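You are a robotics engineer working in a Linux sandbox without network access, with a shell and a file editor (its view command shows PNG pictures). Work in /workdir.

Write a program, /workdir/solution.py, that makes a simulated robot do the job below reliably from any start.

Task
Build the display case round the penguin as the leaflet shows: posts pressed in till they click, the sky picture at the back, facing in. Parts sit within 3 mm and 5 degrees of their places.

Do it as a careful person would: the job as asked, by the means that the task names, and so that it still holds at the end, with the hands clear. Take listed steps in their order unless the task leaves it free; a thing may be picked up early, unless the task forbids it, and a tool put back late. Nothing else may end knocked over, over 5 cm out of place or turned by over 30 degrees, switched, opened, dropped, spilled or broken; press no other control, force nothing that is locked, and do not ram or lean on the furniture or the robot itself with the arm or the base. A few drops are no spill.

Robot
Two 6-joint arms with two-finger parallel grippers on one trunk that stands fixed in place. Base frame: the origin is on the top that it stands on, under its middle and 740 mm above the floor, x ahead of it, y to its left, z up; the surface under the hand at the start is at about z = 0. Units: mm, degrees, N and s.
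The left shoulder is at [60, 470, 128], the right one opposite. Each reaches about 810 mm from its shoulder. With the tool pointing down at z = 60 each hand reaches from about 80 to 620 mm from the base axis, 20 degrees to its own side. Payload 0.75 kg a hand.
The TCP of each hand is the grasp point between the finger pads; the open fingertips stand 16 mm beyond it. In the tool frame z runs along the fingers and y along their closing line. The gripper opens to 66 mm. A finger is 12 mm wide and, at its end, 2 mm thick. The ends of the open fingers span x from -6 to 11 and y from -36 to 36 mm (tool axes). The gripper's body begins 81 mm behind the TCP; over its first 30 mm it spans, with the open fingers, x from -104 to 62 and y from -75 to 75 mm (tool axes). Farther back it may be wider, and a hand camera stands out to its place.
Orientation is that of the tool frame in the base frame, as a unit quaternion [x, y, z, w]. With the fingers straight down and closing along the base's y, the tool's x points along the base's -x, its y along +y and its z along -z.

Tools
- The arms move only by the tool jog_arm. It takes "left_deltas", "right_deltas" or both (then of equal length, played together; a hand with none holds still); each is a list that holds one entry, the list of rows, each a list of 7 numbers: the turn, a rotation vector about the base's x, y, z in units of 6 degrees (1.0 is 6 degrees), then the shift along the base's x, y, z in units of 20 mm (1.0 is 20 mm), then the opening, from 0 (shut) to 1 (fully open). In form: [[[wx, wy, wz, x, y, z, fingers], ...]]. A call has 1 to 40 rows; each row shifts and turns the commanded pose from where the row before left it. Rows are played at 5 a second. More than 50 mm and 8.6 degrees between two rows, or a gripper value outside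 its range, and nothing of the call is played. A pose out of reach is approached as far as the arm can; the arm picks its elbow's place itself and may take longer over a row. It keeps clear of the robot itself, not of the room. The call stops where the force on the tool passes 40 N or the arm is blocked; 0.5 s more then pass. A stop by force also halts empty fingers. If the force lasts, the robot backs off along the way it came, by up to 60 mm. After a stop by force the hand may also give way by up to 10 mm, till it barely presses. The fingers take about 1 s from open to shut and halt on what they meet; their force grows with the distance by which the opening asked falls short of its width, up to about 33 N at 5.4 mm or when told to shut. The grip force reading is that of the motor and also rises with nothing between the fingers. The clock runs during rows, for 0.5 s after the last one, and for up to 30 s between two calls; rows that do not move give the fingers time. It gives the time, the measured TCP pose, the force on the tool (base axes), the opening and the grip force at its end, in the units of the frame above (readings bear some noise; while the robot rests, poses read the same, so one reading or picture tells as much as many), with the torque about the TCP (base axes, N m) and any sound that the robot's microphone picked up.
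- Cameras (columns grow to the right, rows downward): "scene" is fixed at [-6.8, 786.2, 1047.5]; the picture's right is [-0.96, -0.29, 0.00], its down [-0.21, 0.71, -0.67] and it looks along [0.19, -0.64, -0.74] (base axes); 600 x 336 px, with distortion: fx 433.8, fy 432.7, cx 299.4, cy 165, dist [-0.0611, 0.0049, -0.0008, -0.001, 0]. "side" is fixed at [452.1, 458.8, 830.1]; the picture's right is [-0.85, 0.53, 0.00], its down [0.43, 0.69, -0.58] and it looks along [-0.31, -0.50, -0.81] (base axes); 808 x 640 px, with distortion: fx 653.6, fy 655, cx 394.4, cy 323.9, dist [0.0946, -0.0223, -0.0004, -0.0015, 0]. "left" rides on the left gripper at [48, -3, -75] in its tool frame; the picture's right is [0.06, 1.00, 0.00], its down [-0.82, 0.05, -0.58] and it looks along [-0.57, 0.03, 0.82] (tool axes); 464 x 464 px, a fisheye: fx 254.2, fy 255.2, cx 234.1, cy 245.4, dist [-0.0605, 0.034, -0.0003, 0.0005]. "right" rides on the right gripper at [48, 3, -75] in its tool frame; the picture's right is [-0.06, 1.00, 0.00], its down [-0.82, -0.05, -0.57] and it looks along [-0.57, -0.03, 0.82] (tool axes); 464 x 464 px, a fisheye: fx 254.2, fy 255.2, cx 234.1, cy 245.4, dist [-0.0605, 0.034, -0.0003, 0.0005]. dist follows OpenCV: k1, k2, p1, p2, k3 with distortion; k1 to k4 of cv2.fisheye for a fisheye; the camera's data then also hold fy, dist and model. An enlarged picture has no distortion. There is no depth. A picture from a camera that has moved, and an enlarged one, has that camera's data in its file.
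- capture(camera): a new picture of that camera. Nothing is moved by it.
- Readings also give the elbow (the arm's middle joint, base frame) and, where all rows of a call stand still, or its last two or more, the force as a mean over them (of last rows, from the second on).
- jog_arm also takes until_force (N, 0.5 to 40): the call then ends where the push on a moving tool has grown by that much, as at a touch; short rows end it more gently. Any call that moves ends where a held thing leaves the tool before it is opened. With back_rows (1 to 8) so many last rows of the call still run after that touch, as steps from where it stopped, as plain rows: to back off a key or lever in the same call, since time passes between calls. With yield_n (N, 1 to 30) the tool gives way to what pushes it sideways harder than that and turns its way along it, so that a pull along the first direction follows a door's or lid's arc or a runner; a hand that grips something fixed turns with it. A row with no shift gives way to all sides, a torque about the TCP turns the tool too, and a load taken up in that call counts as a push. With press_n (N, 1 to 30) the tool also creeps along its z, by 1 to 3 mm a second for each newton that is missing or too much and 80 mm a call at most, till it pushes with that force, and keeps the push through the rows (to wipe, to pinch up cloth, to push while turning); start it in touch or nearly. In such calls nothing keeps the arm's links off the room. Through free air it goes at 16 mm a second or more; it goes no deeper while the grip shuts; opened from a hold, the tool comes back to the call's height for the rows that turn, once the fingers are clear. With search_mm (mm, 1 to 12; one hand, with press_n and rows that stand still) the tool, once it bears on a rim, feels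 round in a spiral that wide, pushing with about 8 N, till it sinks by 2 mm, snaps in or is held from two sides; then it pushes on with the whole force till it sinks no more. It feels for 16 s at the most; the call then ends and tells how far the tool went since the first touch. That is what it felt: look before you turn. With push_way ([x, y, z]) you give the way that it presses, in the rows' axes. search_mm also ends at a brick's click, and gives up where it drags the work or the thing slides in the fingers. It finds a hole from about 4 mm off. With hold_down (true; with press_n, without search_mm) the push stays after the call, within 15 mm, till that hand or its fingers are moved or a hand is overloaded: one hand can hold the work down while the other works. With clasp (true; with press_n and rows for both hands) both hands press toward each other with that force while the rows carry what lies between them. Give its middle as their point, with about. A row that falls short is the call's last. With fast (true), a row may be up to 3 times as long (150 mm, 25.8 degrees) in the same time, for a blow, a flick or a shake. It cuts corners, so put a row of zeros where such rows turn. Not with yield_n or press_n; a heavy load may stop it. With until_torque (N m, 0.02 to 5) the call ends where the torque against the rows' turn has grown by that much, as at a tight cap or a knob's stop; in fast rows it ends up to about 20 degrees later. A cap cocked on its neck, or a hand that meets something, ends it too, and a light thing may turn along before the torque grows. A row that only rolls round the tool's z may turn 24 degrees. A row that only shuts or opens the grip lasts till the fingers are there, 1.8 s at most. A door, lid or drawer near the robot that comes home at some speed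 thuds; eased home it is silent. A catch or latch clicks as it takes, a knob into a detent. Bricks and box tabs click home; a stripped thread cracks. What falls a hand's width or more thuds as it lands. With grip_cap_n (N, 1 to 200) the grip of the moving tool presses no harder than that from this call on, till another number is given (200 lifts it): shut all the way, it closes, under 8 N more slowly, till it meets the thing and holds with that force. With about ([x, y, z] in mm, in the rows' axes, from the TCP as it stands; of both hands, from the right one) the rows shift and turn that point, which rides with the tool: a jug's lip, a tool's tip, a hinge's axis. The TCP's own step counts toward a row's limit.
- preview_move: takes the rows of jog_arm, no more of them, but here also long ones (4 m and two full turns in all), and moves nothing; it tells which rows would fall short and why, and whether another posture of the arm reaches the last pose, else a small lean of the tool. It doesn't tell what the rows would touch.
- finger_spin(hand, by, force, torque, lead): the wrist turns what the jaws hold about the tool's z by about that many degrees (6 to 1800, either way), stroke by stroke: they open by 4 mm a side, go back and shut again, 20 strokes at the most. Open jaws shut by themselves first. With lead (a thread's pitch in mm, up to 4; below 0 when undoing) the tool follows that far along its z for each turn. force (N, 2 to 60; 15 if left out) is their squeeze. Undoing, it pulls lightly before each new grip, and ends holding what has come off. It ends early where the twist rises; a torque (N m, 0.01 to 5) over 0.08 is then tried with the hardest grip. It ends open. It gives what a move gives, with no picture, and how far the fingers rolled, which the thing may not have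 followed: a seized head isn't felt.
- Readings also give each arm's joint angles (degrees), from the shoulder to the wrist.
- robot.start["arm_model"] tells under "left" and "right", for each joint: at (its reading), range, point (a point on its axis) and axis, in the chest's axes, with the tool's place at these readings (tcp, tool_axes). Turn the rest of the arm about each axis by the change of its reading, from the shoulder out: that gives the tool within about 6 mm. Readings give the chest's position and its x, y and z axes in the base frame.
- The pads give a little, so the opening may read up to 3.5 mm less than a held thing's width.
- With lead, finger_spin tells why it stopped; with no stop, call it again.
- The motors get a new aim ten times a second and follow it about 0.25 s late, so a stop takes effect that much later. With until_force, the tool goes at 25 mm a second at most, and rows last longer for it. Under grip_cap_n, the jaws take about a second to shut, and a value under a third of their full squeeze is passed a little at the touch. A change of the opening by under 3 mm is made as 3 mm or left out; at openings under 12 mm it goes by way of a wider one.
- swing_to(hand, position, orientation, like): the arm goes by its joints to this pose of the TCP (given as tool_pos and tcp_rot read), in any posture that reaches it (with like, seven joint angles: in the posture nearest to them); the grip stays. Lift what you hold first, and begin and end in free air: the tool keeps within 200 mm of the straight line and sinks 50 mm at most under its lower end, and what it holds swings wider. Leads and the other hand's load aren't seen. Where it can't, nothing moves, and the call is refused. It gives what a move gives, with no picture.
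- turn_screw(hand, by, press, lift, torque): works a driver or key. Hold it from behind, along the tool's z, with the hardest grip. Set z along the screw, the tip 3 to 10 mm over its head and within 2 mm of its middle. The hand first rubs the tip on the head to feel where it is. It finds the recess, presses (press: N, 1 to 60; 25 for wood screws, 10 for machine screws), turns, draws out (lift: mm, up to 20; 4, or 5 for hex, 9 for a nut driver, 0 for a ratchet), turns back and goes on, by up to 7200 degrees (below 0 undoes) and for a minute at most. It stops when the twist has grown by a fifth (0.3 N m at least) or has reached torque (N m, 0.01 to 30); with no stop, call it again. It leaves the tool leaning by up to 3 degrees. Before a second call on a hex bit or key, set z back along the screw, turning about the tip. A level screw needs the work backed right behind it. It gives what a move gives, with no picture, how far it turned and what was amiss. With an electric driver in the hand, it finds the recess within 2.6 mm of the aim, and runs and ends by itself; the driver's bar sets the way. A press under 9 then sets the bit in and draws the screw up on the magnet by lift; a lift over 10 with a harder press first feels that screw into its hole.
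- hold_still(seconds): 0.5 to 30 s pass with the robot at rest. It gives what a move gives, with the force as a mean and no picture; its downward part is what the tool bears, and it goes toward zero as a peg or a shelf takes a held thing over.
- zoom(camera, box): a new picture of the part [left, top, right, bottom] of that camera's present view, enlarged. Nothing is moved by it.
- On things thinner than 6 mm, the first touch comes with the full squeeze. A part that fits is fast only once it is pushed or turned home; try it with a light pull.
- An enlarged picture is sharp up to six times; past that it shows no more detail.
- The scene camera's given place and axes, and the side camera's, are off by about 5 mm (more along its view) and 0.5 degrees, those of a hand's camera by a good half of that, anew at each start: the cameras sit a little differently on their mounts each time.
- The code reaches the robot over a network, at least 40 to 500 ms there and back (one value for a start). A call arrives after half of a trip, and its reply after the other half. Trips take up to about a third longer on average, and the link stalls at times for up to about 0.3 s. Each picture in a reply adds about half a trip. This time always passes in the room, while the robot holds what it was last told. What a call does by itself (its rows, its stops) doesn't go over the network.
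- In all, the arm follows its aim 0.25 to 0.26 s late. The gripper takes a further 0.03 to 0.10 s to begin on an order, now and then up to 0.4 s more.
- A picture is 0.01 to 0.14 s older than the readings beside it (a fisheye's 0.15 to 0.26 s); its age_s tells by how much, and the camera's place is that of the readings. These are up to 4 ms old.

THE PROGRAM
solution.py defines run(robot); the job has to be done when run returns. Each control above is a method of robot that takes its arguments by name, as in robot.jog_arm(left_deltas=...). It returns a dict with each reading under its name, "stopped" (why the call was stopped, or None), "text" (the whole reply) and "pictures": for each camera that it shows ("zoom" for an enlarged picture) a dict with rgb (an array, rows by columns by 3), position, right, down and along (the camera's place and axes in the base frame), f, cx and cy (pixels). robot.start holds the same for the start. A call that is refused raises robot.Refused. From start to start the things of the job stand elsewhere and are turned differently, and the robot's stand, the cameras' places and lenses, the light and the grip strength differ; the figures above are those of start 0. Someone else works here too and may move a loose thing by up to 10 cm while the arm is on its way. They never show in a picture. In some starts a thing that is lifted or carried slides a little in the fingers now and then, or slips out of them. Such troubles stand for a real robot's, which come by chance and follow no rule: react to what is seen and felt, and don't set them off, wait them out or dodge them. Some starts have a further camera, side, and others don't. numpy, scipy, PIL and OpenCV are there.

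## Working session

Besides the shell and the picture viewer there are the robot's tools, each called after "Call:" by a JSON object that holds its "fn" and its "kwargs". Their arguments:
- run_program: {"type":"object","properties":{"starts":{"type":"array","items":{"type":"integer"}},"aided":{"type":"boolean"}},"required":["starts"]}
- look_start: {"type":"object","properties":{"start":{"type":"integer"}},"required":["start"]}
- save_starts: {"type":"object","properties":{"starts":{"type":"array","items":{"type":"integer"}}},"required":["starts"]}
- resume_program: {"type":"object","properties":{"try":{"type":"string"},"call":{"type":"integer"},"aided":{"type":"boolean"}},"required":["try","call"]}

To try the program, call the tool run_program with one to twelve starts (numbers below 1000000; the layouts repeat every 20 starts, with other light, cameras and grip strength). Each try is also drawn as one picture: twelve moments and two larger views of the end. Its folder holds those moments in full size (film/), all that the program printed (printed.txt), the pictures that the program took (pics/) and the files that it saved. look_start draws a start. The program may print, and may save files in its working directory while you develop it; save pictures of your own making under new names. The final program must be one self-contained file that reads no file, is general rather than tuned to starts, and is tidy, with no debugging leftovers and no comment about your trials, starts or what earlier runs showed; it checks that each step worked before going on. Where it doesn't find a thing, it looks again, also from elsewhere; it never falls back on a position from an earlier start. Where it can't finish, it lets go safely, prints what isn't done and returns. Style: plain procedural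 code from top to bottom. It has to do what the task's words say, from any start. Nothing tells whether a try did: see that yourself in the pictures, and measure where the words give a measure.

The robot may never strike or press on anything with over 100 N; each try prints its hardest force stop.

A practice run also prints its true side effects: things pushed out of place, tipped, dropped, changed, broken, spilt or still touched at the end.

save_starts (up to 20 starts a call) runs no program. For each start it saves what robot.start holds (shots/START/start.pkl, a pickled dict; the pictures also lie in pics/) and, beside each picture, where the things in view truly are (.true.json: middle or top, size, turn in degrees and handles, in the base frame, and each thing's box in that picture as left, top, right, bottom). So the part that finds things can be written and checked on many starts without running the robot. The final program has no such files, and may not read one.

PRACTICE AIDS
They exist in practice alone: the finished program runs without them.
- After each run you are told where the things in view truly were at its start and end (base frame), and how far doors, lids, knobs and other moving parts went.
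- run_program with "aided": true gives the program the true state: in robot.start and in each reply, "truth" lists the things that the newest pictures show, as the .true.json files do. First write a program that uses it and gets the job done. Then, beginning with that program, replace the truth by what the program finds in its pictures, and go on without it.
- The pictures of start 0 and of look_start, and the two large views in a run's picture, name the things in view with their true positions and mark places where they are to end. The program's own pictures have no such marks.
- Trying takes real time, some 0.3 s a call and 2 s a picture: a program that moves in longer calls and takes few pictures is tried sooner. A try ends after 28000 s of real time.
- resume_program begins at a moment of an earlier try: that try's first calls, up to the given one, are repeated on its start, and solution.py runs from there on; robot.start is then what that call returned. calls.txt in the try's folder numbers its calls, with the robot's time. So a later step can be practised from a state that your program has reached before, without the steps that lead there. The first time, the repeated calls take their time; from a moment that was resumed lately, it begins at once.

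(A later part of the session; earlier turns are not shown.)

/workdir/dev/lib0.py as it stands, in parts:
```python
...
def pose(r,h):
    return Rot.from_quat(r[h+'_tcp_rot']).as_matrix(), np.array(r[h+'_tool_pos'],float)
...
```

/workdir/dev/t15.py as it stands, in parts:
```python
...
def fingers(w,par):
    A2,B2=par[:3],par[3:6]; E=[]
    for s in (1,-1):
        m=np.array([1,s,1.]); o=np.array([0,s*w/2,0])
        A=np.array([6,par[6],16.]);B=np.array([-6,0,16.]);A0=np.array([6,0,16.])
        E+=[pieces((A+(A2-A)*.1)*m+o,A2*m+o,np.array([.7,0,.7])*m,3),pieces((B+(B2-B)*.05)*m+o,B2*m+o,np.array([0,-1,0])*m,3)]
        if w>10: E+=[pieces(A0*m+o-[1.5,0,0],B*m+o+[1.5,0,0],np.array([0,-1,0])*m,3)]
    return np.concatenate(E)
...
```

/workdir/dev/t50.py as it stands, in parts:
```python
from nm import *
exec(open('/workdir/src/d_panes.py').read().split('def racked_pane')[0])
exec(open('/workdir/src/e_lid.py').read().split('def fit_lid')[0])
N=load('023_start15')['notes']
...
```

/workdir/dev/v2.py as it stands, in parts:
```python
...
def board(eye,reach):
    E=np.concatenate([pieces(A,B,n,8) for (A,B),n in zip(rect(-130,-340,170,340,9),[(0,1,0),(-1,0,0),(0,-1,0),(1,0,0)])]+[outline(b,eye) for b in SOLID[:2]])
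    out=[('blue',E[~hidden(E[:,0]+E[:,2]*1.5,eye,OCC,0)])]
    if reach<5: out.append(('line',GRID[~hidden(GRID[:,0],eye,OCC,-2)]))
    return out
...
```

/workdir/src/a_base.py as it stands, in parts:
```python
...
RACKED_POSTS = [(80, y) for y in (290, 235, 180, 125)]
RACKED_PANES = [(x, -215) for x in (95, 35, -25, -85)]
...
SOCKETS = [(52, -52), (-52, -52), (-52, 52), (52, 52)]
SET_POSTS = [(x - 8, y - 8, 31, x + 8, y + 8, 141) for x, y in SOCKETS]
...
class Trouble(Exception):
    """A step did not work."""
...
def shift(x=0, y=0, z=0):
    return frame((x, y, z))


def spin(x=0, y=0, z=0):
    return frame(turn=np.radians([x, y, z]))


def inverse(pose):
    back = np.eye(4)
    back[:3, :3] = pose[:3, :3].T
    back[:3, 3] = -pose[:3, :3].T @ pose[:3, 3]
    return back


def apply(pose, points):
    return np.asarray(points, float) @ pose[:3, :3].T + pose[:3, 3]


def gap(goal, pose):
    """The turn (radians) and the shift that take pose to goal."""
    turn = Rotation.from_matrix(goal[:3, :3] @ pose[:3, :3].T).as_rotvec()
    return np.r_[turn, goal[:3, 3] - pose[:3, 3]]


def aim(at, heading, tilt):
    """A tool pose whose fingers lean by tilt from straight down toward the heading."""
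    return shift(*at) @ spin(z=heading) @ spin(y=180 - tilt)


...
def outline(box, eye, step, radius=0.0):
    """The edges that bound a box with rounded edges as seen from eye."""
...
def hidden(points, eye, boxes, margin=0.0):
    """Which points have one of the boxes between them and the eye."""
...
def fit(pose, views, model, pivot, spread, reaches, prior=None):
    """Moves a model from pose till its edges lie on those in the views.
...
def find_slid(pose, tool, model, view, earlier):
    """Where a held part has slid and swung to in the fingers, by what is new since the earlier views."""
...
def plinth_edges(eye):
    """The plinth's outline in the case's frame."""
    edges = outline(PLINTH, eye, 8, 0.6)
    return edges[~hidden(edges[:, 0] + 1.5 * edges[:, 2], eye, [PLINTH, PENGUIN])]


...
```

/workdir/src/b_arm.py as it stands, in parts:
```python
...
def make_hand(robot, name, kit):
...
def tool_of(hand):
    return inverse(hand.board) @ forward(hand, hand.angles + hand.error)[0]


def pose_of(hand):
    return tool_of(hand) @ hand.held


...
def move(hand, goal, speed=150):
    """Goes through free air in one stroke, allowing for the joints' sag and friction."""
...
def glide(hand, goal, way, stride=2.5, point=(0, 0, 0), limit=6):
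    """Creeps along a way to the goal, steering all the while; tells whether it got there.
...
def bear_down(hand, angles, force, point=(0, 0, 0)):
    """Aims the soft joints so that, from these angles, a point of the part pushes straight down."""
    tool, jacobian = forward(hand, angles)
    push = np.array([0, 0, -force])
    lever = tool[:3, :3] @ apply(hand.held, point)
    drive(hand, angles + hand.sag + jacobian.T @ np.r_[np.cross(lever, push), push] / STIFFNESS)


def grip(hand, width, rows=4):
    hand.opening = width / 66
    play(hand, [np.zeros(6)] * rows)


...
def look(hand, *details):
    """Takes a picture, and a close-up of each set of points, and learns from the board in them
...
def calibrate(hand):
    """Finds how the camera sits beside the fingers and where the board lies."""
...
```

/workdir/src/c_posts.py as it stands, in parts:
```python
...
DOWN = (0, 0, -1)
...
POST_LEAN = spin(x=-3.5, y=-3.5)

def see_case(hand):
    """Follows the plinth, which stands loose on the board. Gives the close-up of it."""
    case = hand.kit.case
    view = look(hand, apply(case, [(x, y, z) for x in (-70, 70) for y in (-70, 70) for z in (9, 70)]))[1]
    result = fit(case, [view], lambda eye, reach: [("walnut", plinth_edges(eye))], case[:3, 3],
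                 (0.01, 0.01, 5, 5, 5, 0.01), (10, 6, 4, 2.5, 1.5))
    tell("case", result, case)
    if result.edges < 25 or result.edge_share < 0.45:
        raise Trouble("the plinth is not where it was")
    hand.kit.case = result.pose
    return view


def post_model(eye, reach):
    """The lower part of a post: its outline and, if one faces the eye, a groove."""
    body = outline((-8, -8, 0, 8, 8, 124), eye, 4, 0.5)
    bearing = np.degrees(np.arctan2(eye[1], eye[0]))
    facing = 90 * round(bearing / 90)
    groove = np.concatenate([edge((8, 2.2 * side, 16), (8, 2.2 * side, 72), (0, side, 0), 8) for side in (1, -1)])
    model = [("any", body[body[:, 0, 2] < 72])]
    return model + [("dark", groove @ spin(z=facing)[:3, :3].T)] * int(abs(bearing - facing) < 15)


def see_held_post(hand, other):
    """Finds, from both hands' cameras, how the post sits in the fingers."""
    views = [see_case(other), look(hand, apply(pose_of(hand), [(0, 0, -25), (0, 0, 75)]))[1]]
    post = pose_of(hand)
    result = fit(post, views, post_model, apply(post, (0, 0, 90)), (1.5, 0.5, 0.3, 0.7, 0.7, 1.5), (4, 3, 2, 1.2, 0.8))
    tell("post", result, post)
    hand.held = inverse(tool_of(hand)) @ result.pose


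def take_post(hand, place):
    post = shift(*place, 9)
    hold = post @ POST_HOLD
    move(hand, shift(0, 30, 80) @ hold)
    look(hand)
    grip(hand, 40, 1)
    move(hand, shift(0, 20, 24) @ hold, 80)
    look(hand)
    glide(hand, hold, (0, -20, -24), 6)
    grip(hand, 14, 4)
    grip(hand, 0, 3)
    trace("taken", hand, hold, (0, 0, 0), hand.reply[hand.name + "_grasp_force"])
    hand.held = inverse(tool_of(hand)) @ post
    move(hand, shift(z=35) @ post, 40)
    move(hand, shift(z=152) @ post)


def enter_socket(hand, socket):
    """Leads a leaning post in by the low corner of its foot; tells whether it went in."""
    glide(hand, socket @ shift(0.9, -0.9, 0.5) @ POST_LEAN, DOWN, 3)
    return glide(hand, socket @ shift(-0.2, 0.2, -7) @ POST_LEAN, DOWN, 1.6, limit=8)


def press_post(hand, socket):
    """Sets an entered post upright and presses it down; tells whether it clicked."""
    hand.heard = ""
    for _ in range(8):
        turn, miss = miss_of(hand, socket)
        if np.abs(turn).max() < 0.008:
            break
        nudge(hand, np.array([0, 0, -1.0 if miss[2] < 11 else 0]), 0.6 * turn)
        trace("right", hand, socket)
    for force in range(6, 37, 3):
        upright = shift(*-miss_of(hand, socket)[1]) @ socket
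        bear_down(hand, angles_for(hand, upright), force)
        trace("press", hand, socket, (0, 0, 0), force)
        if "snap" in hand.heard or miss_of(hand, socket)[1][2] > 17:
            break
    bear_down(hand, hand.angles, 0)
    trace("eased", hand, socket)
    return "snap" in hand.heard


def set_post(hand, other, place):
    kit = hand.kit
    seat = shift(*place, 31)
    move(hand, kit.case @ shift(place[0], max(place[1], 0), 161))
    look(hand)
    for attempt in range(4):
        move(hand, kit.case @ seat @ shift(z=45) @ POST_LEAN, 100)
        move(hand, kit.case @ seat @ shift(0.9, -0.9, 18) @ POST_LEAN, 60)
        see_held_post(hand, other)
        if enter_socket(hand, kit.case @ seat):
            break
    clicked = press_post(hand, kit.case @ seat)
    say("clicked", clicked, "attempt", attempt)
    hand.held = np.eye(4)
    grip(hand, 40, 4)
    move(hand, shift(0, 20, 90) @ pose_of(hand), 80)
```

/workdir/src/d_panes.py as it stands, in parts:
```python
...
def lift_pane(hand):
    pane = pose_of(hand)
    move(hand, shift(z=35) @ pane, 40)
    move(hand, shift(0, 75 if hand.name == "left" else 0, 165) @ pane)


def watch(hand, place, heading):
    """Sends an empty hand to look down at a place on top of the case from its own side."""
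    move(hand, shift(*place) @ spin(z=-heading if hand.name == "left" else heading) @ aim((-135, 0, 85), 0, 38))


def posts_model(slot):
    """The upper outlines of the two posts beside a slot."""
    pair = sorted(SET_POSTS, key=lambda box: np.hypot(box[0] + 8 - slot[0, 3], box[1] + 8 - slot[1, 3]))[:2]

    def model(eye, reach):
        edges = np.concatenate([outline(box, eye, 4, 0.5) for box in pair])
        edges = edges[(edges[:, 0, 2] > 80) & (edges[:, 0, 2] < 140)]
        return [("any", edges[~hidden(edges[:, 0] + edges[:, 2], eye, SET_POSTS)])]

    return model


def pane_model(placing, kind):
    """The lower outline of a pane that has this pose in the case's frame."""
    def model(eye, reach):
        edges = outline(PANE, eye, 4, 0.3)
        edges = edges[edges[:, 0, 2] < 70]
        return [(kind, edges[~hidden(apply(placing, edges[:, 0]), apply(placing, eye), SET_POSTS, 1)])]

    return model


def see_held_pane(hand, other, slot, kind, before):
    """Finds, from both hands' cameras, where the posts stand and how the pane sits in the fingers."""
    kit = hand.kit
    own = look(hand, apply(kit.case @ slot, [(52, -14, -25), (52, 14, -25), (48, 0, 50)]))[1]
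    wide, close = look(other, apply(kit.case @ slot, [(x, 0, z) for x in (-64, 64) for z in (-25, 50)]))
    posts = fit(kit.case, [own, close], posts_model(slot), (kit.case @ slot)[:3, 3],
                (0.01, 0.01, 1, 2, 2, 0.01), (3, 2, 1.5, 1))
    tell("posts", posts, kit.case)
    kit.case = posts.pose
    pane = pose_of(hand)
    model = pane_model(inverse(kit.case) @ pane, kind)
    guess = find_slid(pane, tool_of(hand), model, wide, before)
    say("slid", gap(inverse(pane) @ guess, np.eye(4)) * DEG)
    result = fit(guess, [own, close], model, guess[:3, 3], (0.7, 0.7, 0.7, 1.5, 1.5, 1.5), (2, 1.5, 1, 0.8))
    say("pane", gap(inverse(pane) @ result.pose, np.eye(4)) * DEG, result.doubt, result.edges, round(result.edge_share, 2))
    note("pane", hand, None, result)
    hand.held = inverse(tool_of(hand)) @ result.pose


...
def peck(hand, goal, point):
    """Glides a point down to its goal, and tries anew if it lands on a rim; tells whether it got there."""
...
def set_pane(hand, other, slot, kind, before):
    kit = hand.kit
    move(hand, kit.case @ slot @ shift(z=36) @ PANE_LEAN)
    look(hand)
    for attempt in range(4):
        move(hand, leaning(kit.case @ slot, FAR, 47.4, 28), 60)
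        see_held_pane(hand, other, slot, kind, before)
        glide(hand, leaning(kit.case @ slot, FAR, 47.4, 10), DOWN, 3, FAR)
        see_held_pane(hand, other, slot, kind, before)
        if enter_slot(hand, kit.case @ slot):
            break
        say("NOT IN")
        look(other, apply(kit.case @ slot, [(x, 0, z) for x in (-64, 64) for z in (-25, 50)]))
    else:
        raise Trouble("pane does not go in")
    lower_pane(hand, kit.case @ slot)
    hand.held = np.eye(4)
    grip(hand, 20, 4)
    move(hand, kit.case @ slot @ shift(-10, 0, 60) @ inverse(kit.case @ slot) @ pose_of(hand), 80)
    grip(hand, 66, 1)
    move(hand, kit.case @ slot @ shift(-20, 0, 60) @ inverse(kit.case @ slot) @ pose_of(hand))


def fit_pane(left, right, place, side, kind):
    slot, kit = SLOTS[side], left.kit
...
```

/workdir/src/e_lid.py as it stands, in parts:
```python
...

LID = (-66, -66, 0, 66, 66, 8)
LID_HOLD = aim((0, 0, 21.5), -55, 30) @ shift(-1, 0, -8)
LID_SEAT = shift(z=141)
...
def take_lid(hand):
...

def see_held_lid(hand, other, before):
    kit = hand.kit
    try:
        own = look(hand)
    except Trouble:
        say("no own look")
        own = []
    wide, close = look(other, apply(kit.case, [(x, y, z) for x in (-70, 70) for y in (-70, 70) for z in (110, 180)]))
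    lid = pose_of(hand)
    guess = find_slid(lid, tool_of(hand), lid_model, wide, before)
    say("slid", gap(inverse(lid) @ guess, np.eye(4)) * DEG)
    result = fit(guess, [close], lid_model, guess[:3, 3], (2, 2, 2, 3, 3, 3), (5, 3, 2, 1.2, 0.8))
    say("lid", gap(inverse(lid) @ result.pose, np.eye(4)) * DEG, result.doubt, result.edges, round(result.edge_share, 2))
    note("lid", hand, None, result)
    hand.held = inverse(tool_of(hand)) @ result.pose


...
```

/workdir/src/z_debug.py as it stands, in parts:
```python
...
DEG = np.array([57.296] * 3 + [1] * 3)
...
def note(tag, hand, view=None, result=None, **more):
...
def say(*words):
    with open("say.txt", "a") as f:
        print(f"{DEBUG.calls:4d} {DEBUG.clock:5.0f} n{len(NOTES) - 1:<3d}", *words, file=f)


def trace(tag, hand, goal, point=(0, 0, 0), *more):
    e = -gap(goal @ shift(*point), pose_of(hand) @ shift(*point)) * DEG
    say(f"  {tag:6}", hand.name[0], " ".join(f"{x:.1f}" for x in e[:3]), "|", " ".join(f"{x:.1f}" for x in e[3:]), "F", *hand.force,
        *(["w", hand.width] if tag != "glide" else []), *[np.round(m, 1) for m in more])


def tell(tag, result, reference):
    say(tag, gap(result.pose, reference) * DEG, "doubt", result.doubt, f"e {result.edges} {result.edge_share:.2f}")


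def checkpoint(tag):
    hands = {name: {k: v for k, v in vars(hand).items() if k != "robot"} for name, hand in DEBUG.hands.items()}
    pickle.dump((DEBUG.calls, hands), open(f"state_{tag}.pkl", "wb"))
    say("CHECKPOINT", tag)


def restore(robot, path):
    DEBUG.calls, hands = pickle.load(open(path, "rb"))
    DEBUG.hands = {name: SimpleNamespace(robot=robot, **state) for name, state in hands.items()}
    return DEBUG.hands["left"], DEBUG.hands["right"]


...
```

View /workdir/dev/t.png

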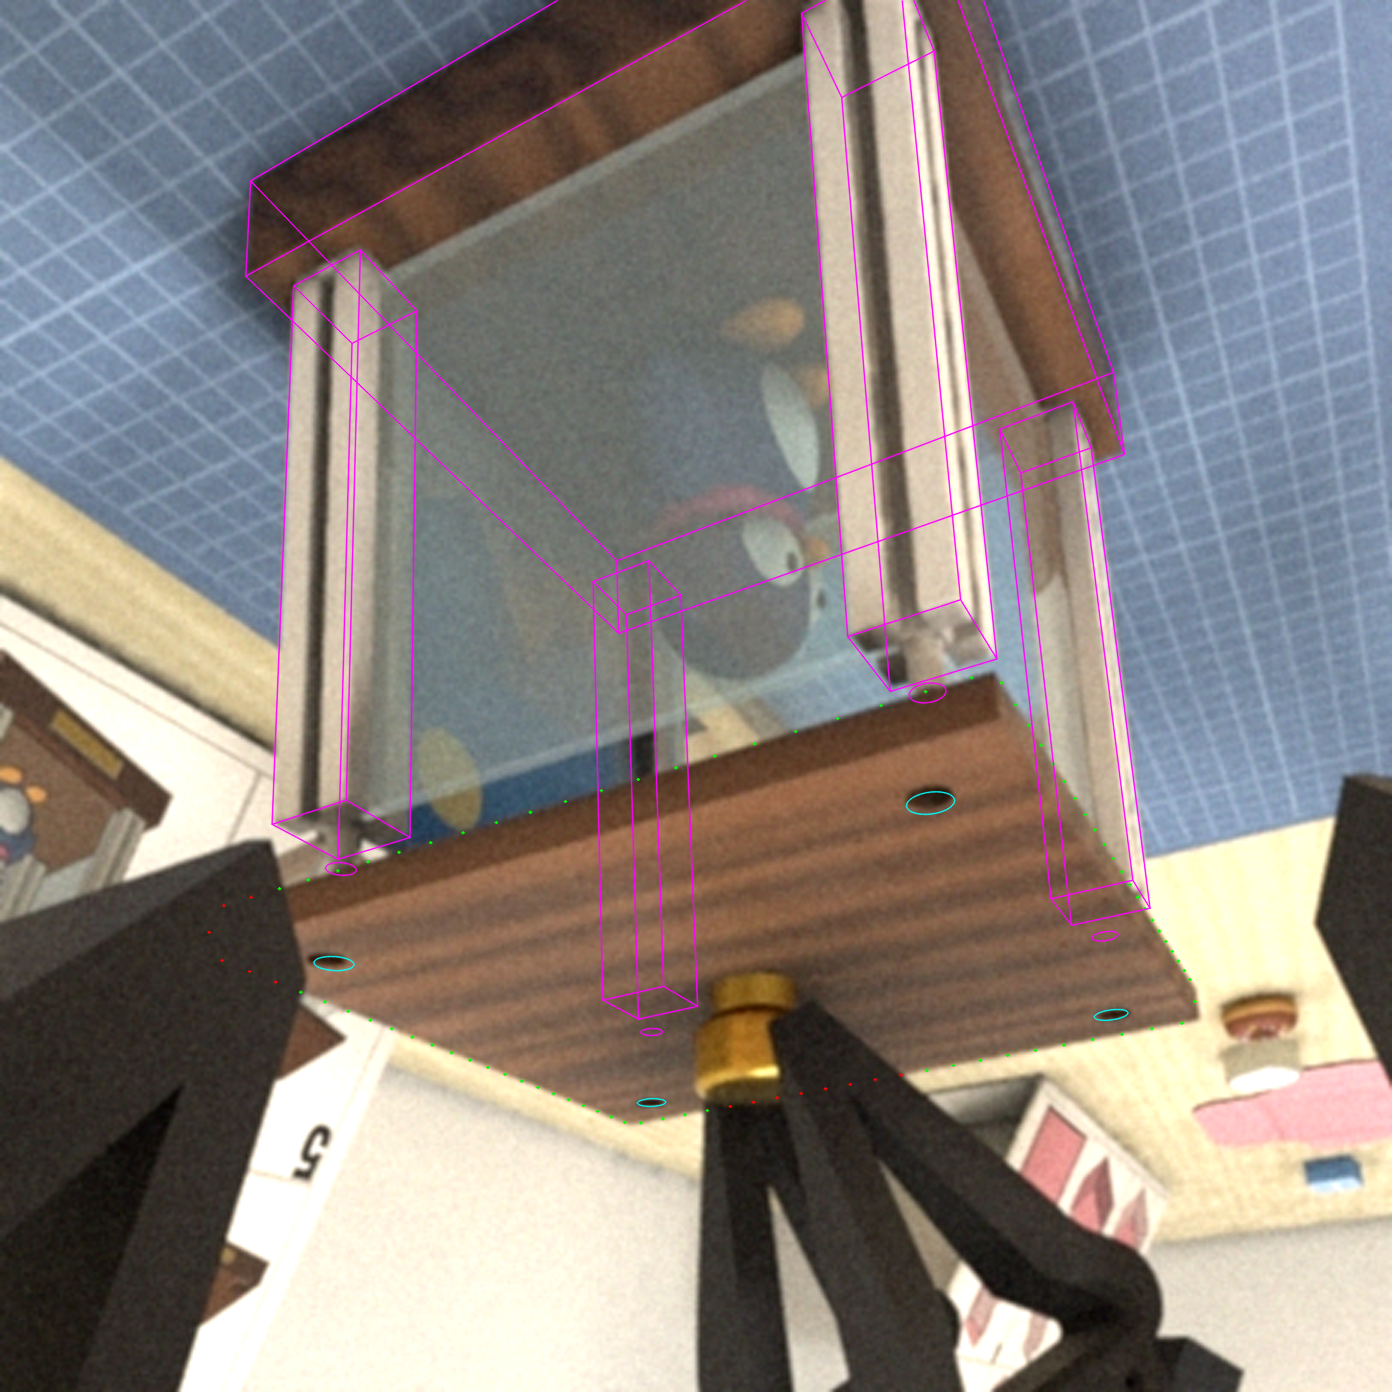

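```bash
cd /workdir/src; python3 - <<'EOF'
s=open('d_panes.py').read()
old=s[s.index('def posts_model(slot):'):s.index('def pane_model')]
new='''def follow_posts(kit, views, near, count, screens=()):
    """Finds where the case stands from the upper outlines of the posts nearest to a place on it."""
    posts = sorted(SET_POSTS, key=lambda box: np.linalg.norm(np.add(box[:2], 8) - near[:2]))[:count]

    def model(eye, reach):
        edges = np.concatenate([outline(box, eye, 4, 0.5) for box in posts])
        edges = edges[(edges[:, 0, 2] > 80) & (edges[:, 0, 2] < 140)]
        return [("any", edges[~hidden(edges[:, 0] + edges[:, 2], eye, [*SET_POSTS, *screens])])]

    result = fit(kit.case, views, model, apply(kit.case, near), (0.01, 0.01, 1, 2, 2, 0.01), (3, 2, 1.5, 1))
    tell("posts", result, kit.case)
    kit.case = result.pose


'''
s=s.replace(old,new)
old=s[s.index('    posts = fit(kit.case, [own, close], posts_model'):s.index('    pane = pose_of(hand)\n    model = pane_model')]
s=s.replace(old,'    follow_posts(kit, [own, close], slot[:3, 3], 2)\n')
open('d_panes.py','w').write(s)
s=open('e_lid.py').read()
s=s[:s.index('def see_held_lid')]+'''def see_top(hand, lid):
    """Looks at the top of the case from two sides. Follows the posts and gives the lid's pose."""
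    kit = hand.kit
    views = []
    for heading in sorted((48, 115), key=lambda each: -apply(spin(z=-each), tool_of(hand)[:3, 2])[0]):
        watch(hand, apply(kit.case, (0, 0, 185)), heading)
        views.append(look(hand, apply(kit.case, [(x, y, z) for x in (-68, 68) for y in (-68, 68) for z in (80, 175)]))[1])
    above = (inverse(kit.case) @ lid)[2, 3]
    follow_posts(kit, views, np.array([0, 0, 141]), 4, [(-69, -69, above - 3, 69, 69, above + 11), (50, -48, 31, 54, 48, 141)])
    result = fit(lid, views, lid_model, lid[:3, 3], (3, 3, 3, 5, 5, 5), (10, 6, 3, 2, 1.2, 0.8))
    tell("lid", result, lid)
    for view in views:
        tell("  one", fit(result.pose, [view], lid_model, lid[:3, 3], (3, 3, 3, 5, 5, 5), (2, 1.2, 0.8)), result.pose)
    note("lid", hand, None, result)
    return result.pose


def fit_the_lid(left, right):
    kit = left.kit
    watch(right, apply(kit.case, (0, 0, 185)), 48)
    see_case(right)
    take_lid(left)
    move(left, kit.case @ LID_SEAT @ shift(z=40))
    checkpoint("lidhover")
    for attempt in range(4):
        move(left, kit.case @ LID_SEAT @ shift(z=34), 60)
        left.held = inverse(tool_of(left)) @ see_top(right, pose_of(left))
        glide(left, kit.case @ LID_SEAT @ shift(z=16), DOWN, 3)
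        left.held = inverse(tool_of(left)) @ see_top(right, pose_of(left))
        if peck(left, kit.case @ LID_SEAT @ shift(z=3), (0, 0, 0)):
            break
    glide(left, kit.case @ LID_SEAT @ shift(z=-3), DOWN, 1.6, limit=5)
    bear_down(left, left.angles, 0)
    left.held = np.eye(4)
    grip(left, 40, 4)
    move(left, shift(-10, 15, 60) @ pose_of(left), 80)
    see_top(right, kit.case @ LID_SEAT)
'''
open('e_lid.py','w').write(s)
EOF
cat > x7.py <<'EOF'


def job(robot):
    left, right = restore(robot, '/workdir/runs/023_start15/state_front.pkl')
    move(left, aim((0, 255, 250), -90, 10))
    fit_the_lid(left, right)
EOF
cat a_base.py b_arm.py c_posts.py d_panes.py e_lid.py z_debug.py x7.py > ../solution.py
```

```text
(no output)
```

Call:
{"fn": "resume_program", "kwargs": {"try": "023_start15", "call": 532}}

```text
start 15: the program ran to its end; ended at 701 s after 113 calls; force stops 0; side effects: none; picture: runs/024_start15/film.png
truly, at the start (base frame, mm): sky pane middle [370.0, -215.0, 68.0], turned -90.0 degrees; clear pane middle [310.0, -215.0, 68.0], turned -90.0 degrees; clear pane middle [250.0, -215.0, 68.0], turned -90.0 degrees; clear pane middle [190.0, -215.0, 68.0], turned -90.0 degrees; case lid middle [247.0, 255.0, 22.0], turned -10.0 degrees; grooved corner post middle [355.0, 290.0, 75.0], turned -90.0 degrees; grooved corner post middle [355.0, 235.0, 75.0], turned -90.0 degrees; grooved corner post middle [355.0, 180.0, 75.0], turned -90.0 degrees; grooved corner post middle [355.0, 125.0, 75.0], turned -90.0 degrees; penguin plinth middle [275.0, 0.0, 54.0], turned -90.0 degrees; blue work board middle [295.0, 0.0, 16.0], turned -90.0 degrees; display case leaflet middle [590.0, 2.0, 133.0], turned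 -89.0 degrees; clay doughnut middle [240.0, 580.0, 9.0], turned 90.0 degrees
truly, at the end (base frame, mm): sky pane middle [328.0, -1.0, 86.0], turned -93.0 degrees; clear pane middle [181.0, -63.0, 60.0], turned 71.0 degrees; clear pane middle [269.0, 2.0, 107.0], turned -104.0 degrees; clear pane middle [278.0, 54.0, 86.0], turned -3.0 degrees; case lid middle [275.0, 1.0, 157.0], turned -3.0 degrees; grooved corner post middle [324.0, -53.0, 83.0], turned -93.0 degrees; grooved corner post middle [220.0, -47.0, 83.0], turned -93.0 degrees; grooved corner post middle [226.0, 57.0, 83.0], turned -94.0 degrees; grooved corner post middle [330.0, 51.0, 83.0], turned -94.0 degrees; penguin plinth middle [275.0, 2.0, 54.0], turned -93.0 degrees; blue work board middle [295.0, 1.0, 16.0], turned -90.0 degrees; display case leaflet middle [590.0, 2.0, 133.0], turned -89.0 degrees
truly, parts that move: pink mailer right inner wall turns from 90 (shut) to 0 (open) degrees: 0 at the start, 0 to 0 on the way, 0 at the end
```

```bash
cd /workdir; dev/sv 024_start15 532 700 g | cut -c1-150 | grep -v "^5[45]. .* l .*|" | head -90
```

```text
 536 587 n1 case [ 0. -0. -4.25 0.07 0.69 -0. ] doubt [0.01 0.01 0.13 0.16 0.09 0.01] e 29 0.55
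 538 588 n2 lid [ 0.07 1.5 1.6 -1.48 2.29 2.57] doubt [0.85 0.58 0.15 0.14 0.16 0.6 ] e 67 0.76
 538 588 n2 knob -0.51277286 [-28.43 256.54 11.57] -10.404695969330481
 540 591 n3 lid [-1.41 0.43 -1.05 0.44 2.16 -1.32] doubt [0.25 0.22 0.16 0.15 0.13 0.25] e 65 0.81
 540 591 n3 knob -0.5181168 [-27.99 258.69 10.24] -11.493036135651293
 543 595 n4 lid [ 1.04 -1.67 1.27 0.04 -2.39 -1.98] doubt [0.14 0.14 0.09 0.08 0.09 0.15] e 64 0.76
 543 595 n4 knob -0.5166081 [-27.95 256.3 8.26] -10.198634072121175
 544 596 n4 l 0.2 0.7 0.3 | -4.4 13.3 27.9 F 0.3 0.6 2.8 0
 545 597 n4 l 0.1 0.6 0.3 | -4.1 10.8 22.6 F 2.0 -0.8 1.9 0.2
 546 598 n4 l 0.0 0.3 0.4 | -1.8 7.9 17.0 F 0.0 0.8 2.3 0
 547 599 n4 l 0.1 0.1 0.4 | -1.3 4.9 12.1 F 0.8 1.0 2.2 0.3
 548 600 n4 l 0.3 -0.0 -0.2 | -1.5 2.4 6.0 F 0.4 0.5 1.3 0
 549 601 n4 l 0.1 0.2 -0.3 | -0.9 0.2 2.9 F 0.2 1.3 2.3 0
 550 602 n4 l 0.1 0.1 -0.2 | -1.1 0.3 2.1 F 0.5 -0.3 2.0 0.6
 551 603 n4 l 0.2 0.3 -0.4 | -1.2 0.5 0.8 F -0.5 0.7 1.7 0.7
 552 604 n4 l 0.2 0.3 -0.4 | -1.1 0.3 -0.6 F 0.1 1.0 2.3 0.5
 554 608 n4 taken l 0.1 0.2 -0.1 | -0.2 -0.3 -0.5 F -0.5 -1.7 3.1 w 20.6 28.5
 557 615 n4 CHECKPOINT lidhover
 564 621 n8 posts [ 0. -0. -0.51 -0.49 0.6 0. ] doubt [0.01 0.01 0.06 0.07 0.12 0.01] e 48 0.28
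 564 621 n8 lid [-1.67 -2.22 4.48 0.49 -0.11 2.79] doubt [0.19 0.16 0.18 0.16 0.42 0.2 ] e 17 0.09
 564 621 n8 one [-1. 1.13 -1.76 -4.18 -0.61 3.37] doubt [0.27 0.49 0.34 0.95 0.84 1. ] e 12 0.13
 564 621 n8 one [-0.01 0.99 0.58 0.57 0.08 1.62] doubt [2.95 2.22 1.43 1.88 5. 3.17] e 3 0.03
 565 622 n9 l -1.3 -1.3 3.2 | -0.3 2.2 22.0 F -3.0 7.4 5.2 1.6
 566 623 n9 l -1.2 -0.7 1.9 | -0.6 1.2 22.2 F -3.9 8.1 7.8 4.8
 572 628 n13 posts [ 0. 0. -0.05 1.42 1.52 -0. ] doubt [0.01 0.01 0.06 0.07 0.12 0.01] e 44 0.26
 572 628 n13 lid [-1.01 -2.36 0.78 -1.67 3.14 3.04] doubt [0.21 0.15 0.31 0.19 0.4 0.19] e 19 0.11
 572 628 n13 one [-0.13 -0.18 -1.95 1.95 0.63 0.97] doubt [2.15 1.32 1.39 1.85 4.72 2.2 ] e 4 0.04
 572 628 n13 one [ 2.06 0.82 3.11 -1.53 1.33 1.35] doubt [0.38 1. 0.67 1.99 2.37 1.97] e 12 0.13
 573 630 n14 l -1.3 -1.8 0.9 | -3.1 1.5 37.6 F -3.5 7.8 7.9 1.0
 573 630 n14 peck
 576 632 n14 l -0.8 -1.5 0.8 | 1.9 3.7 39.7 F -3.2 8.3 2.0 3.9
 577 634 n14 l -0.7 -1.0 0.4 | 1.8 2.6 39.8 F -3.2 8.9 2.2 5.6
 578 634 n14 l -0.6 -0.8 0.5 | 1.6 1.4 40.1 F -2.7 8.6 5.3 7.6
 579 635 n14 l -0.5 -0.6 0.4 | 1.6 0.7 40.4 F -2.0 8.7 5.7 9.4
 579 635 n14 peck
 582 638 n14 l 0.3 -0.1 0.2 | -0.5 0.1 35.7 F -0.8 1.9 -0.6 0
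 583 639 n14 l 0.3 -0.1 0.2 | -0.4 -0.6 35.4 F 0.0 0.5 0.2 1.3
 584 640 n14 l 0.1 -0.2 0.3 | -0.1 -1.2 35.4 F 0.0 -1.3 1.5 2.9
 585 641 n14 l -0.0 -0.1 0.3 | -0.5 -1.4 34.9 F 0.0 -2.8 0.3 4.0
 586 642 n14 l 0.1 -0.1 0.3 | 0.6 -0.4 32.0 F 1.7 -4.3 1.7 2.7
 587 643 n14 l 0.1 -0.1 0.3 | 0.8 0.5 30.1 F 1.4 -2.6 1.6 2.4
 588 644 n14 l -0.1 -0.2 0.3 | 0.9 0.3 29.6 F 1.4 -3.0 2.5 3.5
 589 645 n14 l 0.1 -0.1 0.3 | 0.5 0.4 27.1 F 2.7 -3.5 1.9 2.6
 590 646 n14 l -0.0 -0.0 -0.1 | -0.0 -0.1 27.0 F 2.4 -2.9 2.1 4.1
 591 647 n14 l -0.1 -0.1 -0.1 | -0.1 -0.0 26.4 F 0.9 -3.1 1.6 5.1
 592 648 n14 l -0.1 -0.2 -0.1 | -0.1 -0.2 25.3 F 2.4 -3.1 2.7 5.6
 593 649 n14 l -0.1 -0.1 0.1 | 0.2 -0.1 23.7 F 1.3 -2.1 1.7 5.6
 594 650 n14 l -0.2 -0.0 0.0 | -0.2 -0.0 21.5 F 1.1 -2.3 2.6 5.0
 595 651 n14 l -0.4 -0.2 -0.1 | -0.1 -0.4 20.8 F 1.0 -2.0 1.9 5.9
 596 652 n14 l -0.4 -0.3 -0.4 | -0.7 -0.8 19.0 F 2.4 -4.8 2.5 5.7
 597 653 n14 l -0.4 -0.3 -0.5 | -0.9 -1.0 18.5 F 0.7 -3.7 3.6 6.8
 598 654 n14 l -0.5 -0.4 -0.8 | -1.8 -1.2 16.5 F 1.8 -5.2 1.7 6.4
 599 655 n14 l -0.3 -0.4 -0.8 | -2.7 -1.6 13.7 F 0.4 -4.3 4.9 5.2
 600 656 n14 l 0.4 -0.3 -0.9 | -3.9 -1.7 8.9 F -1.3 -0.4 1.4 2.0
 601 657 n14 l 0.1 -0.1 -0.4 | -3.6 -2.2 8.6 F -1.3 -1.8 6.2 3.3
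 601 657 n14 peck
 610 665 n18 posts [-0. -0. 0.39 -0.13 -2.69 0. ] doubt [0.01 0.01 0.03 0.04 0.04 0.01] e 144 0.91
 610 665 n18 lid [ -6.11 3.45 -12.73 1.1 -5.36 -3.82] doubt [0.07 0.06 0.07 0.07 0.1 0.07] e 108 0.60
 610 665 n18 one [-0.17 -0.48 -0.4 1.11 0.15 -1.46] doubt [0.08 0.11 0.08 0.2 0.32 0.25] e 73 0.81
 610 665 n18 one [-0.13 -0.32 -0.3 -0.51 0.32 -0.1 ] doubt [0.11 0.09 0.08 0.12 0.26 0.19] e 69 0.77
 611 667 n19 l -3.6 1.7 -6.1 | 2.9 1.4 11.7 F -2.1 4.9 -4.1 8.5
 612 668 n19 l -1.6 1.0 -3.0 | 3.0 0.8 9.3 F -0.6 2.2 -2.3 9.1
 613 669 n19 l -1.4 0.3 -1.9 | 1.4 -0.7 8.1 F -0.9 1.5 -1.0 10.9
 614 670 n19 l -0.6 0.1 -0.8 | 0.3 -0.0 4.0 F -1.4 4.2 -2.5 9.9
 615 671 n19 l -0.6 0.1 -0.7 | 0.4 -0.2 2.7 F -1.3 3.3 -0.9 10.4
 616 672 n19 l -0.3 0.3 -0.3 | 0.5 0.8 1.0 F -1.8 3.5 -2.7 9.9
 617 673 n19 l 0.2 0.3 -0.4 | -0.4 0.8 -1.4 F -1.3 5.5 -2.6 8.6
 623 677 n23 posts [-0. 0. -0.04 0.04 -0.04 0. ] doubt [0.01 0.01 0.04 0.04 0.05 0.01] e 136 0.99
 623 677 n23 lid [-0.35 -0.31 -0.3 0.5 -1.34 -0.64] doubt [0.06 0.06 0.07 0.06 0.1 0.07] e 125 0.69
 623 677 n23 one [ 0.28 0.06 0.01 -1.19 1.49 -1.04] doubt [0.1 0.11 0.08 0.11 0.26 0.19] e 70 0.78
 623 677 n23 one [ 0.18 -0.03 -0.11 0.33 0.16 -0.38] doubt [0.11 0.11 0.08 0.19 0.28 0.25] e 71 0.79
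 624 679 n24 l -0.2 0.0 -0.7 | 0.4 -1.2 11.5 F -0.6 2.3 -1.0 2.2
 625 680 n24 l -0.6 -0.1 -0.2 | 1.1 -2.5 10.2 F 2.4 -5.6 0.7 2.4
 626 681 n24 l -0.4 -0.1 -0.2 | 0.4 -0.9 6.4 F 2.4 -4.8 -0.8 0.3
 627 682 n24 l -0.4 -0.1 -0.3 | 0.1 -0.9 6.5 F 3.0 -5.0 -1.0 2.0
 628 683 n24 l -0.1 -0.1 -0.3 | -0.4 0.1 4.2 F 2.1 -5.3 0.6 1.3
 629 684 n24 l -0.2 -0.1 -0.3 | -0.6 -0.3 3.5 F 1.6 -6.1 0.2 2.2
 630 685 n24 l -0.4 -0.1 -0.2 | 0.1 0.2 1.4 F 1.5 -5.8 -0.6 1.7
 631 686 n24 l -0.3 -0.0 -0.2 | 0.1 0.5 1.0 F 0.3 -1.3 0.7 2.5
 632 687 n24 l -0.3 -0.2 -0.2 | -0.1 0.7 0.9 F -0.8 2.3 -0.2 3.6
 633 688 n24 l -0.0 -0.2 -0.1 | 0.1 0.6 -0.3 F -1.2 2.4 -0.1 3.6
 634 689 n24 l -0.1 -0.3 -0.1 | 0.2 0.7 5.3 F -0.4 0.6 2.6 1.2
 635 690 n24 l -0.3 -0.3 -0.2 | 0.6 -0.6 4.8 F 0.6 -0.7 5.4 2.3
 636 690 n24 l -0.3 -0.3 -0.1 | 0.7 -0.7 4.8 F -0.3 -0.8 9.3 3.9
 645 700 n28 posts [-0. 0. 0.06 -0.01 -0.03 0. ] doubt [0.01 0.01 0.04 0.05 0.05 0.01] e 91 0.99
 645 700 n28 lid [ 2.01 -0.11 -0.02 -0. -0.01 1.52] doubt [0.05 0.06 0.05 0.05 0.08 0.07] e 166 0.92
 645 700 n28 one [ 0.33 -0.08 -0.06 0.67 0.66 -0.88] doubt [0.11 0.1 0.07 0.18 0.24 0.26] e 81 0.90
 645 700 n28 one [ 0.28 0.08 0.04 -0.54 0.94 -0.74] doubt [0.08 0.1 0.07 0.1 0.21 0.18] e 85 0.94
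```

View /workdir/runs/024_start15/film.png

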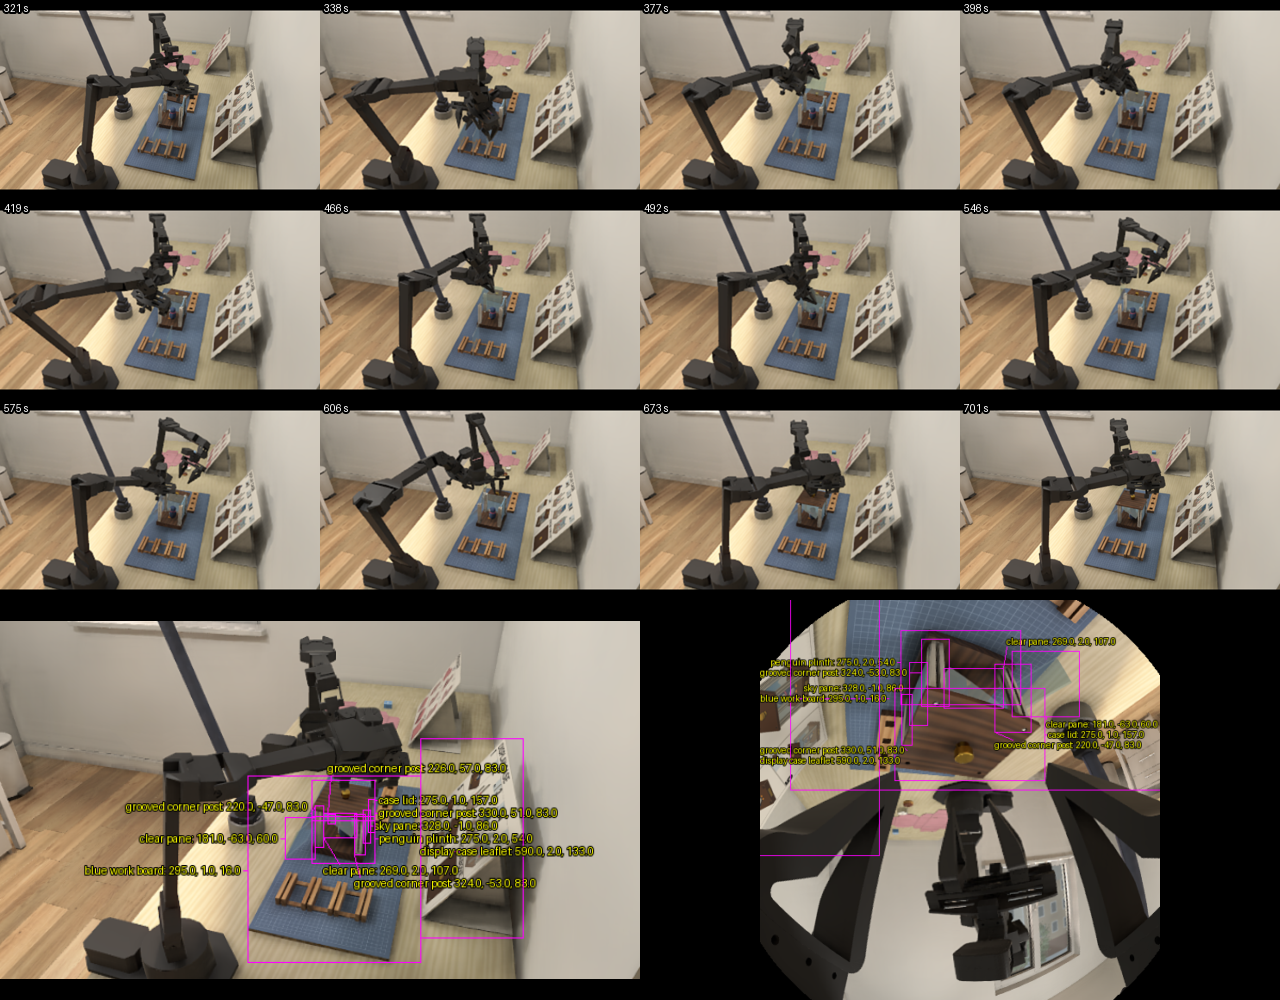

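```bash
cd /workdir/src; python3 - <<'EOF'
s=open('c_posts.py').read()
old=s[s.index('def see_case'):s.index('def post_model')]
new='''def fit_plinth(guess, view):
    """The plinth's pose if it stands at about guess; else None."""
    result = fit(guess, [view], lambda eye, reach: [("walnut", plinth_edges(eye))], guess[:3, 3],
                 (0.01, 0.01, 5, 5, 5, 0.01), (10, 6, 4, 2.5, 1.5))
    tell("case", result, guess)
    return result.pose if result.edges >= 25 and result.edge_share >= 0.45 else None


def see_case(hand):
    """Follows the plinth, which stands loose on the board. Gives a wide view and a close-up of it."""
    case = hand.kit.case
    views = look(hand, apply(case, [(x, y, z) for x in (-70, 70) for y in (-70, 70) for z in (9, 70)]))
    case = fit_plinth(case, views[1])
    if case is None:
        raise Trouble("the plinth is not where it was")
    hand.kit.case = case
    return views


'''
s=s.replace(old,new)
old=s[s.index('def see_held_post'):s.index('def take_post')]
new='''def see_held_post(hand, other, before):
    """Finds, from both hands' cameras, how the post sits in the fingers."""
    wide, close = see_case(other)
    own = look(hand, apply(pose_of(hand), [(0, 0, -25), (0, 0, 75)]))[1]
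    post = pose_of(hand)
    guess = find_slid(post, tool_of(hand), post_model, wide, before)
    say("slid", gap(guess, post) * DEG)
    result = fit(guess, [close, own], post_model, apply(guess, (0, 0, 90)), (1.5, 0.5, 0.3, 0.7, 0.7, 1.5), (4, 3, 2, 1.2, 0.8))
    tell("post", result, post)
    note("post", hand, None, result)
    hand.held = inverse(tool_of(hand)) @ result.pose


'''
s=s.replace(old,new)
s=s.replace('''    hand.heard = ""
    for _ in range(8):''','''    for _ in range(8):''')
old=s[s.index('def set_post'):]
new='''def press_from_above(hand, socket):
    """Presses a post with the fingertips on either side of its peg; tells whether it clicked."""
    tips = (0, 0, 16)
    on_top = socket @ aim((0, 0, 110), -90, 25) @ shift(z=-16)
    move(hand, shift(z=45) @ on_top, 80)
    grip(hand, 10, 5)
    look(hand)
    glide(hand, shift(z=-3) @ on_top, DOWN, 3, tips, 4)
    angles = hand.angles
    for force in range(9, 37, 3):
        bear_down(hand, angles, force, tips)
        trace("top", hand, on_top, tips, force)
        if "snap" in hand.heard:
            break
    bear_down(hand, hand.angles, 0)
    move(hand, shift(0, 20, 60) @ pose_of(hand), 80)
    return "snap" in hand.heard


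def set_post(hand, other, place):
    kit = hand.kit
    seat = shift(*place, 31)
    move(hand, kit.case @ shift(place[0], max(place[1], 0), 161))
    before = see_case(other)[:1]
    look(hand)
    hand.heard = ""
    for attempt in range(4):
        move(hand, kit.case @ seat @ shift(z=45) @ POST_LEAN, 100)
        slid = find_slid(pose_of(hand), tool_of(hand), post_model, look(other)[0], before)
        say("slid45", gap(slid, pose_of(hand)) * DEG)
        hand.held = inverse(tool_of(hand)) @ slid
        move(hand, kit.case @ seat @ shift(0.9, -0.9, 18) @ POST_LEAN, 60)
        see_held_post(hand, other, before)
        if enter_socket(hand, kit.case @ seat):
            break
    else:
        raise Trouble("a post does not go into its socket")
    clicked = press_post(hand, kit.case @ seat)
    say("clicked", clicked, "attempt", attempt)
    hand.held = np.eye(4)
    grip(hand, 40, 4)
    move(hand, shift(0, 20, 90) @ pose_of(hand), 80)
    if not clicked:
        see_case(other)
        if not press_from_above(hand, kit.case @ seat):
            raise Trouble("a post does not click")
'''
s=s.replace(old,new)
open('c_posts.py','w').write(s)
s=open('d_panes.py').read()
s=s.replace('''    move(hand, kit.case @ slot @ shift(-20, 0, 60) @ inverse(kit.case @ slot) @ pose_of(hand))
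''','''    move(hand, kit.case @ slot @ shift(-20, 0, 60) @ inverse(kit.case @ slot) @ pose_of(hand))
    look(other, apply(kit.case @ slot, [(x, 0, z) for x in (-64, 64) for z in (-25, 50)]))
    note("panedone", other, None, None, slot=slot)
''')
open('d_panes.py','w').write(s)
s=open('e_lid.py').read()
s=s.replace("LID = (-66, -66, 0, 66, 66, 8)","LID = (-65.8, -65.8, 0.2, 65.8, 65.8, 7.8)")
open('e_lid.py','w').write(s)
EOF
cat > x8.py <<'EOF'


def job(robot):
    kit = SimpleNamespace(case=np.eye(4))
    left, right = make_hand(robot, "left", kit), make_hand(robot, "right", kit)
    say(calibrate(left), calibrate(right), left.board[:3, 3], right.board[:3, 3])
    move(right, aim((-90, -230, 250), 30, 10))
    move(right, aim((-70, -200, 200), 55, 30))
    move(left, aim((40, 250, 250), -45, 20))
    for number, (place, socket) in enumerate(zip(RACKED_POSTS, SOCKETS)):
        say("POST", number)
        take_post(left, place)
        set_post(left, right, socket)
    checkpoint("posts")
    grip(left, 66, 1)
    move(left, aim((20, 200, 240), -90, 34))
    see_case(left)
    move(right, aim((0, -260, 240), 90, 40))
    fit_pane(left, right, RACKED_PANES[0], "back", "any")
    fit_pane(left, right, RACKED_PANES[3], "left", "tinted")
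    fit_pane(left, right, RACKED_PANES[1], "right", "tinted")
    fit_pane(left, right, RACKED_PANES[2], "front", "tinted")
    checkpoint("panes")
    move(left, aim((0, 255, 250), -90, 10))
    say("LID")
    fit_the_lid(left, right)
    say("DONE")
EOF
cat a_base.py b_arm.py c_posts.py d_panes.py e_lid.py z_debug.py x8.py > ../solution.py; python3 -m pyflakes ../solution.py
```

```text
python3.13: No module named pyflakes
```

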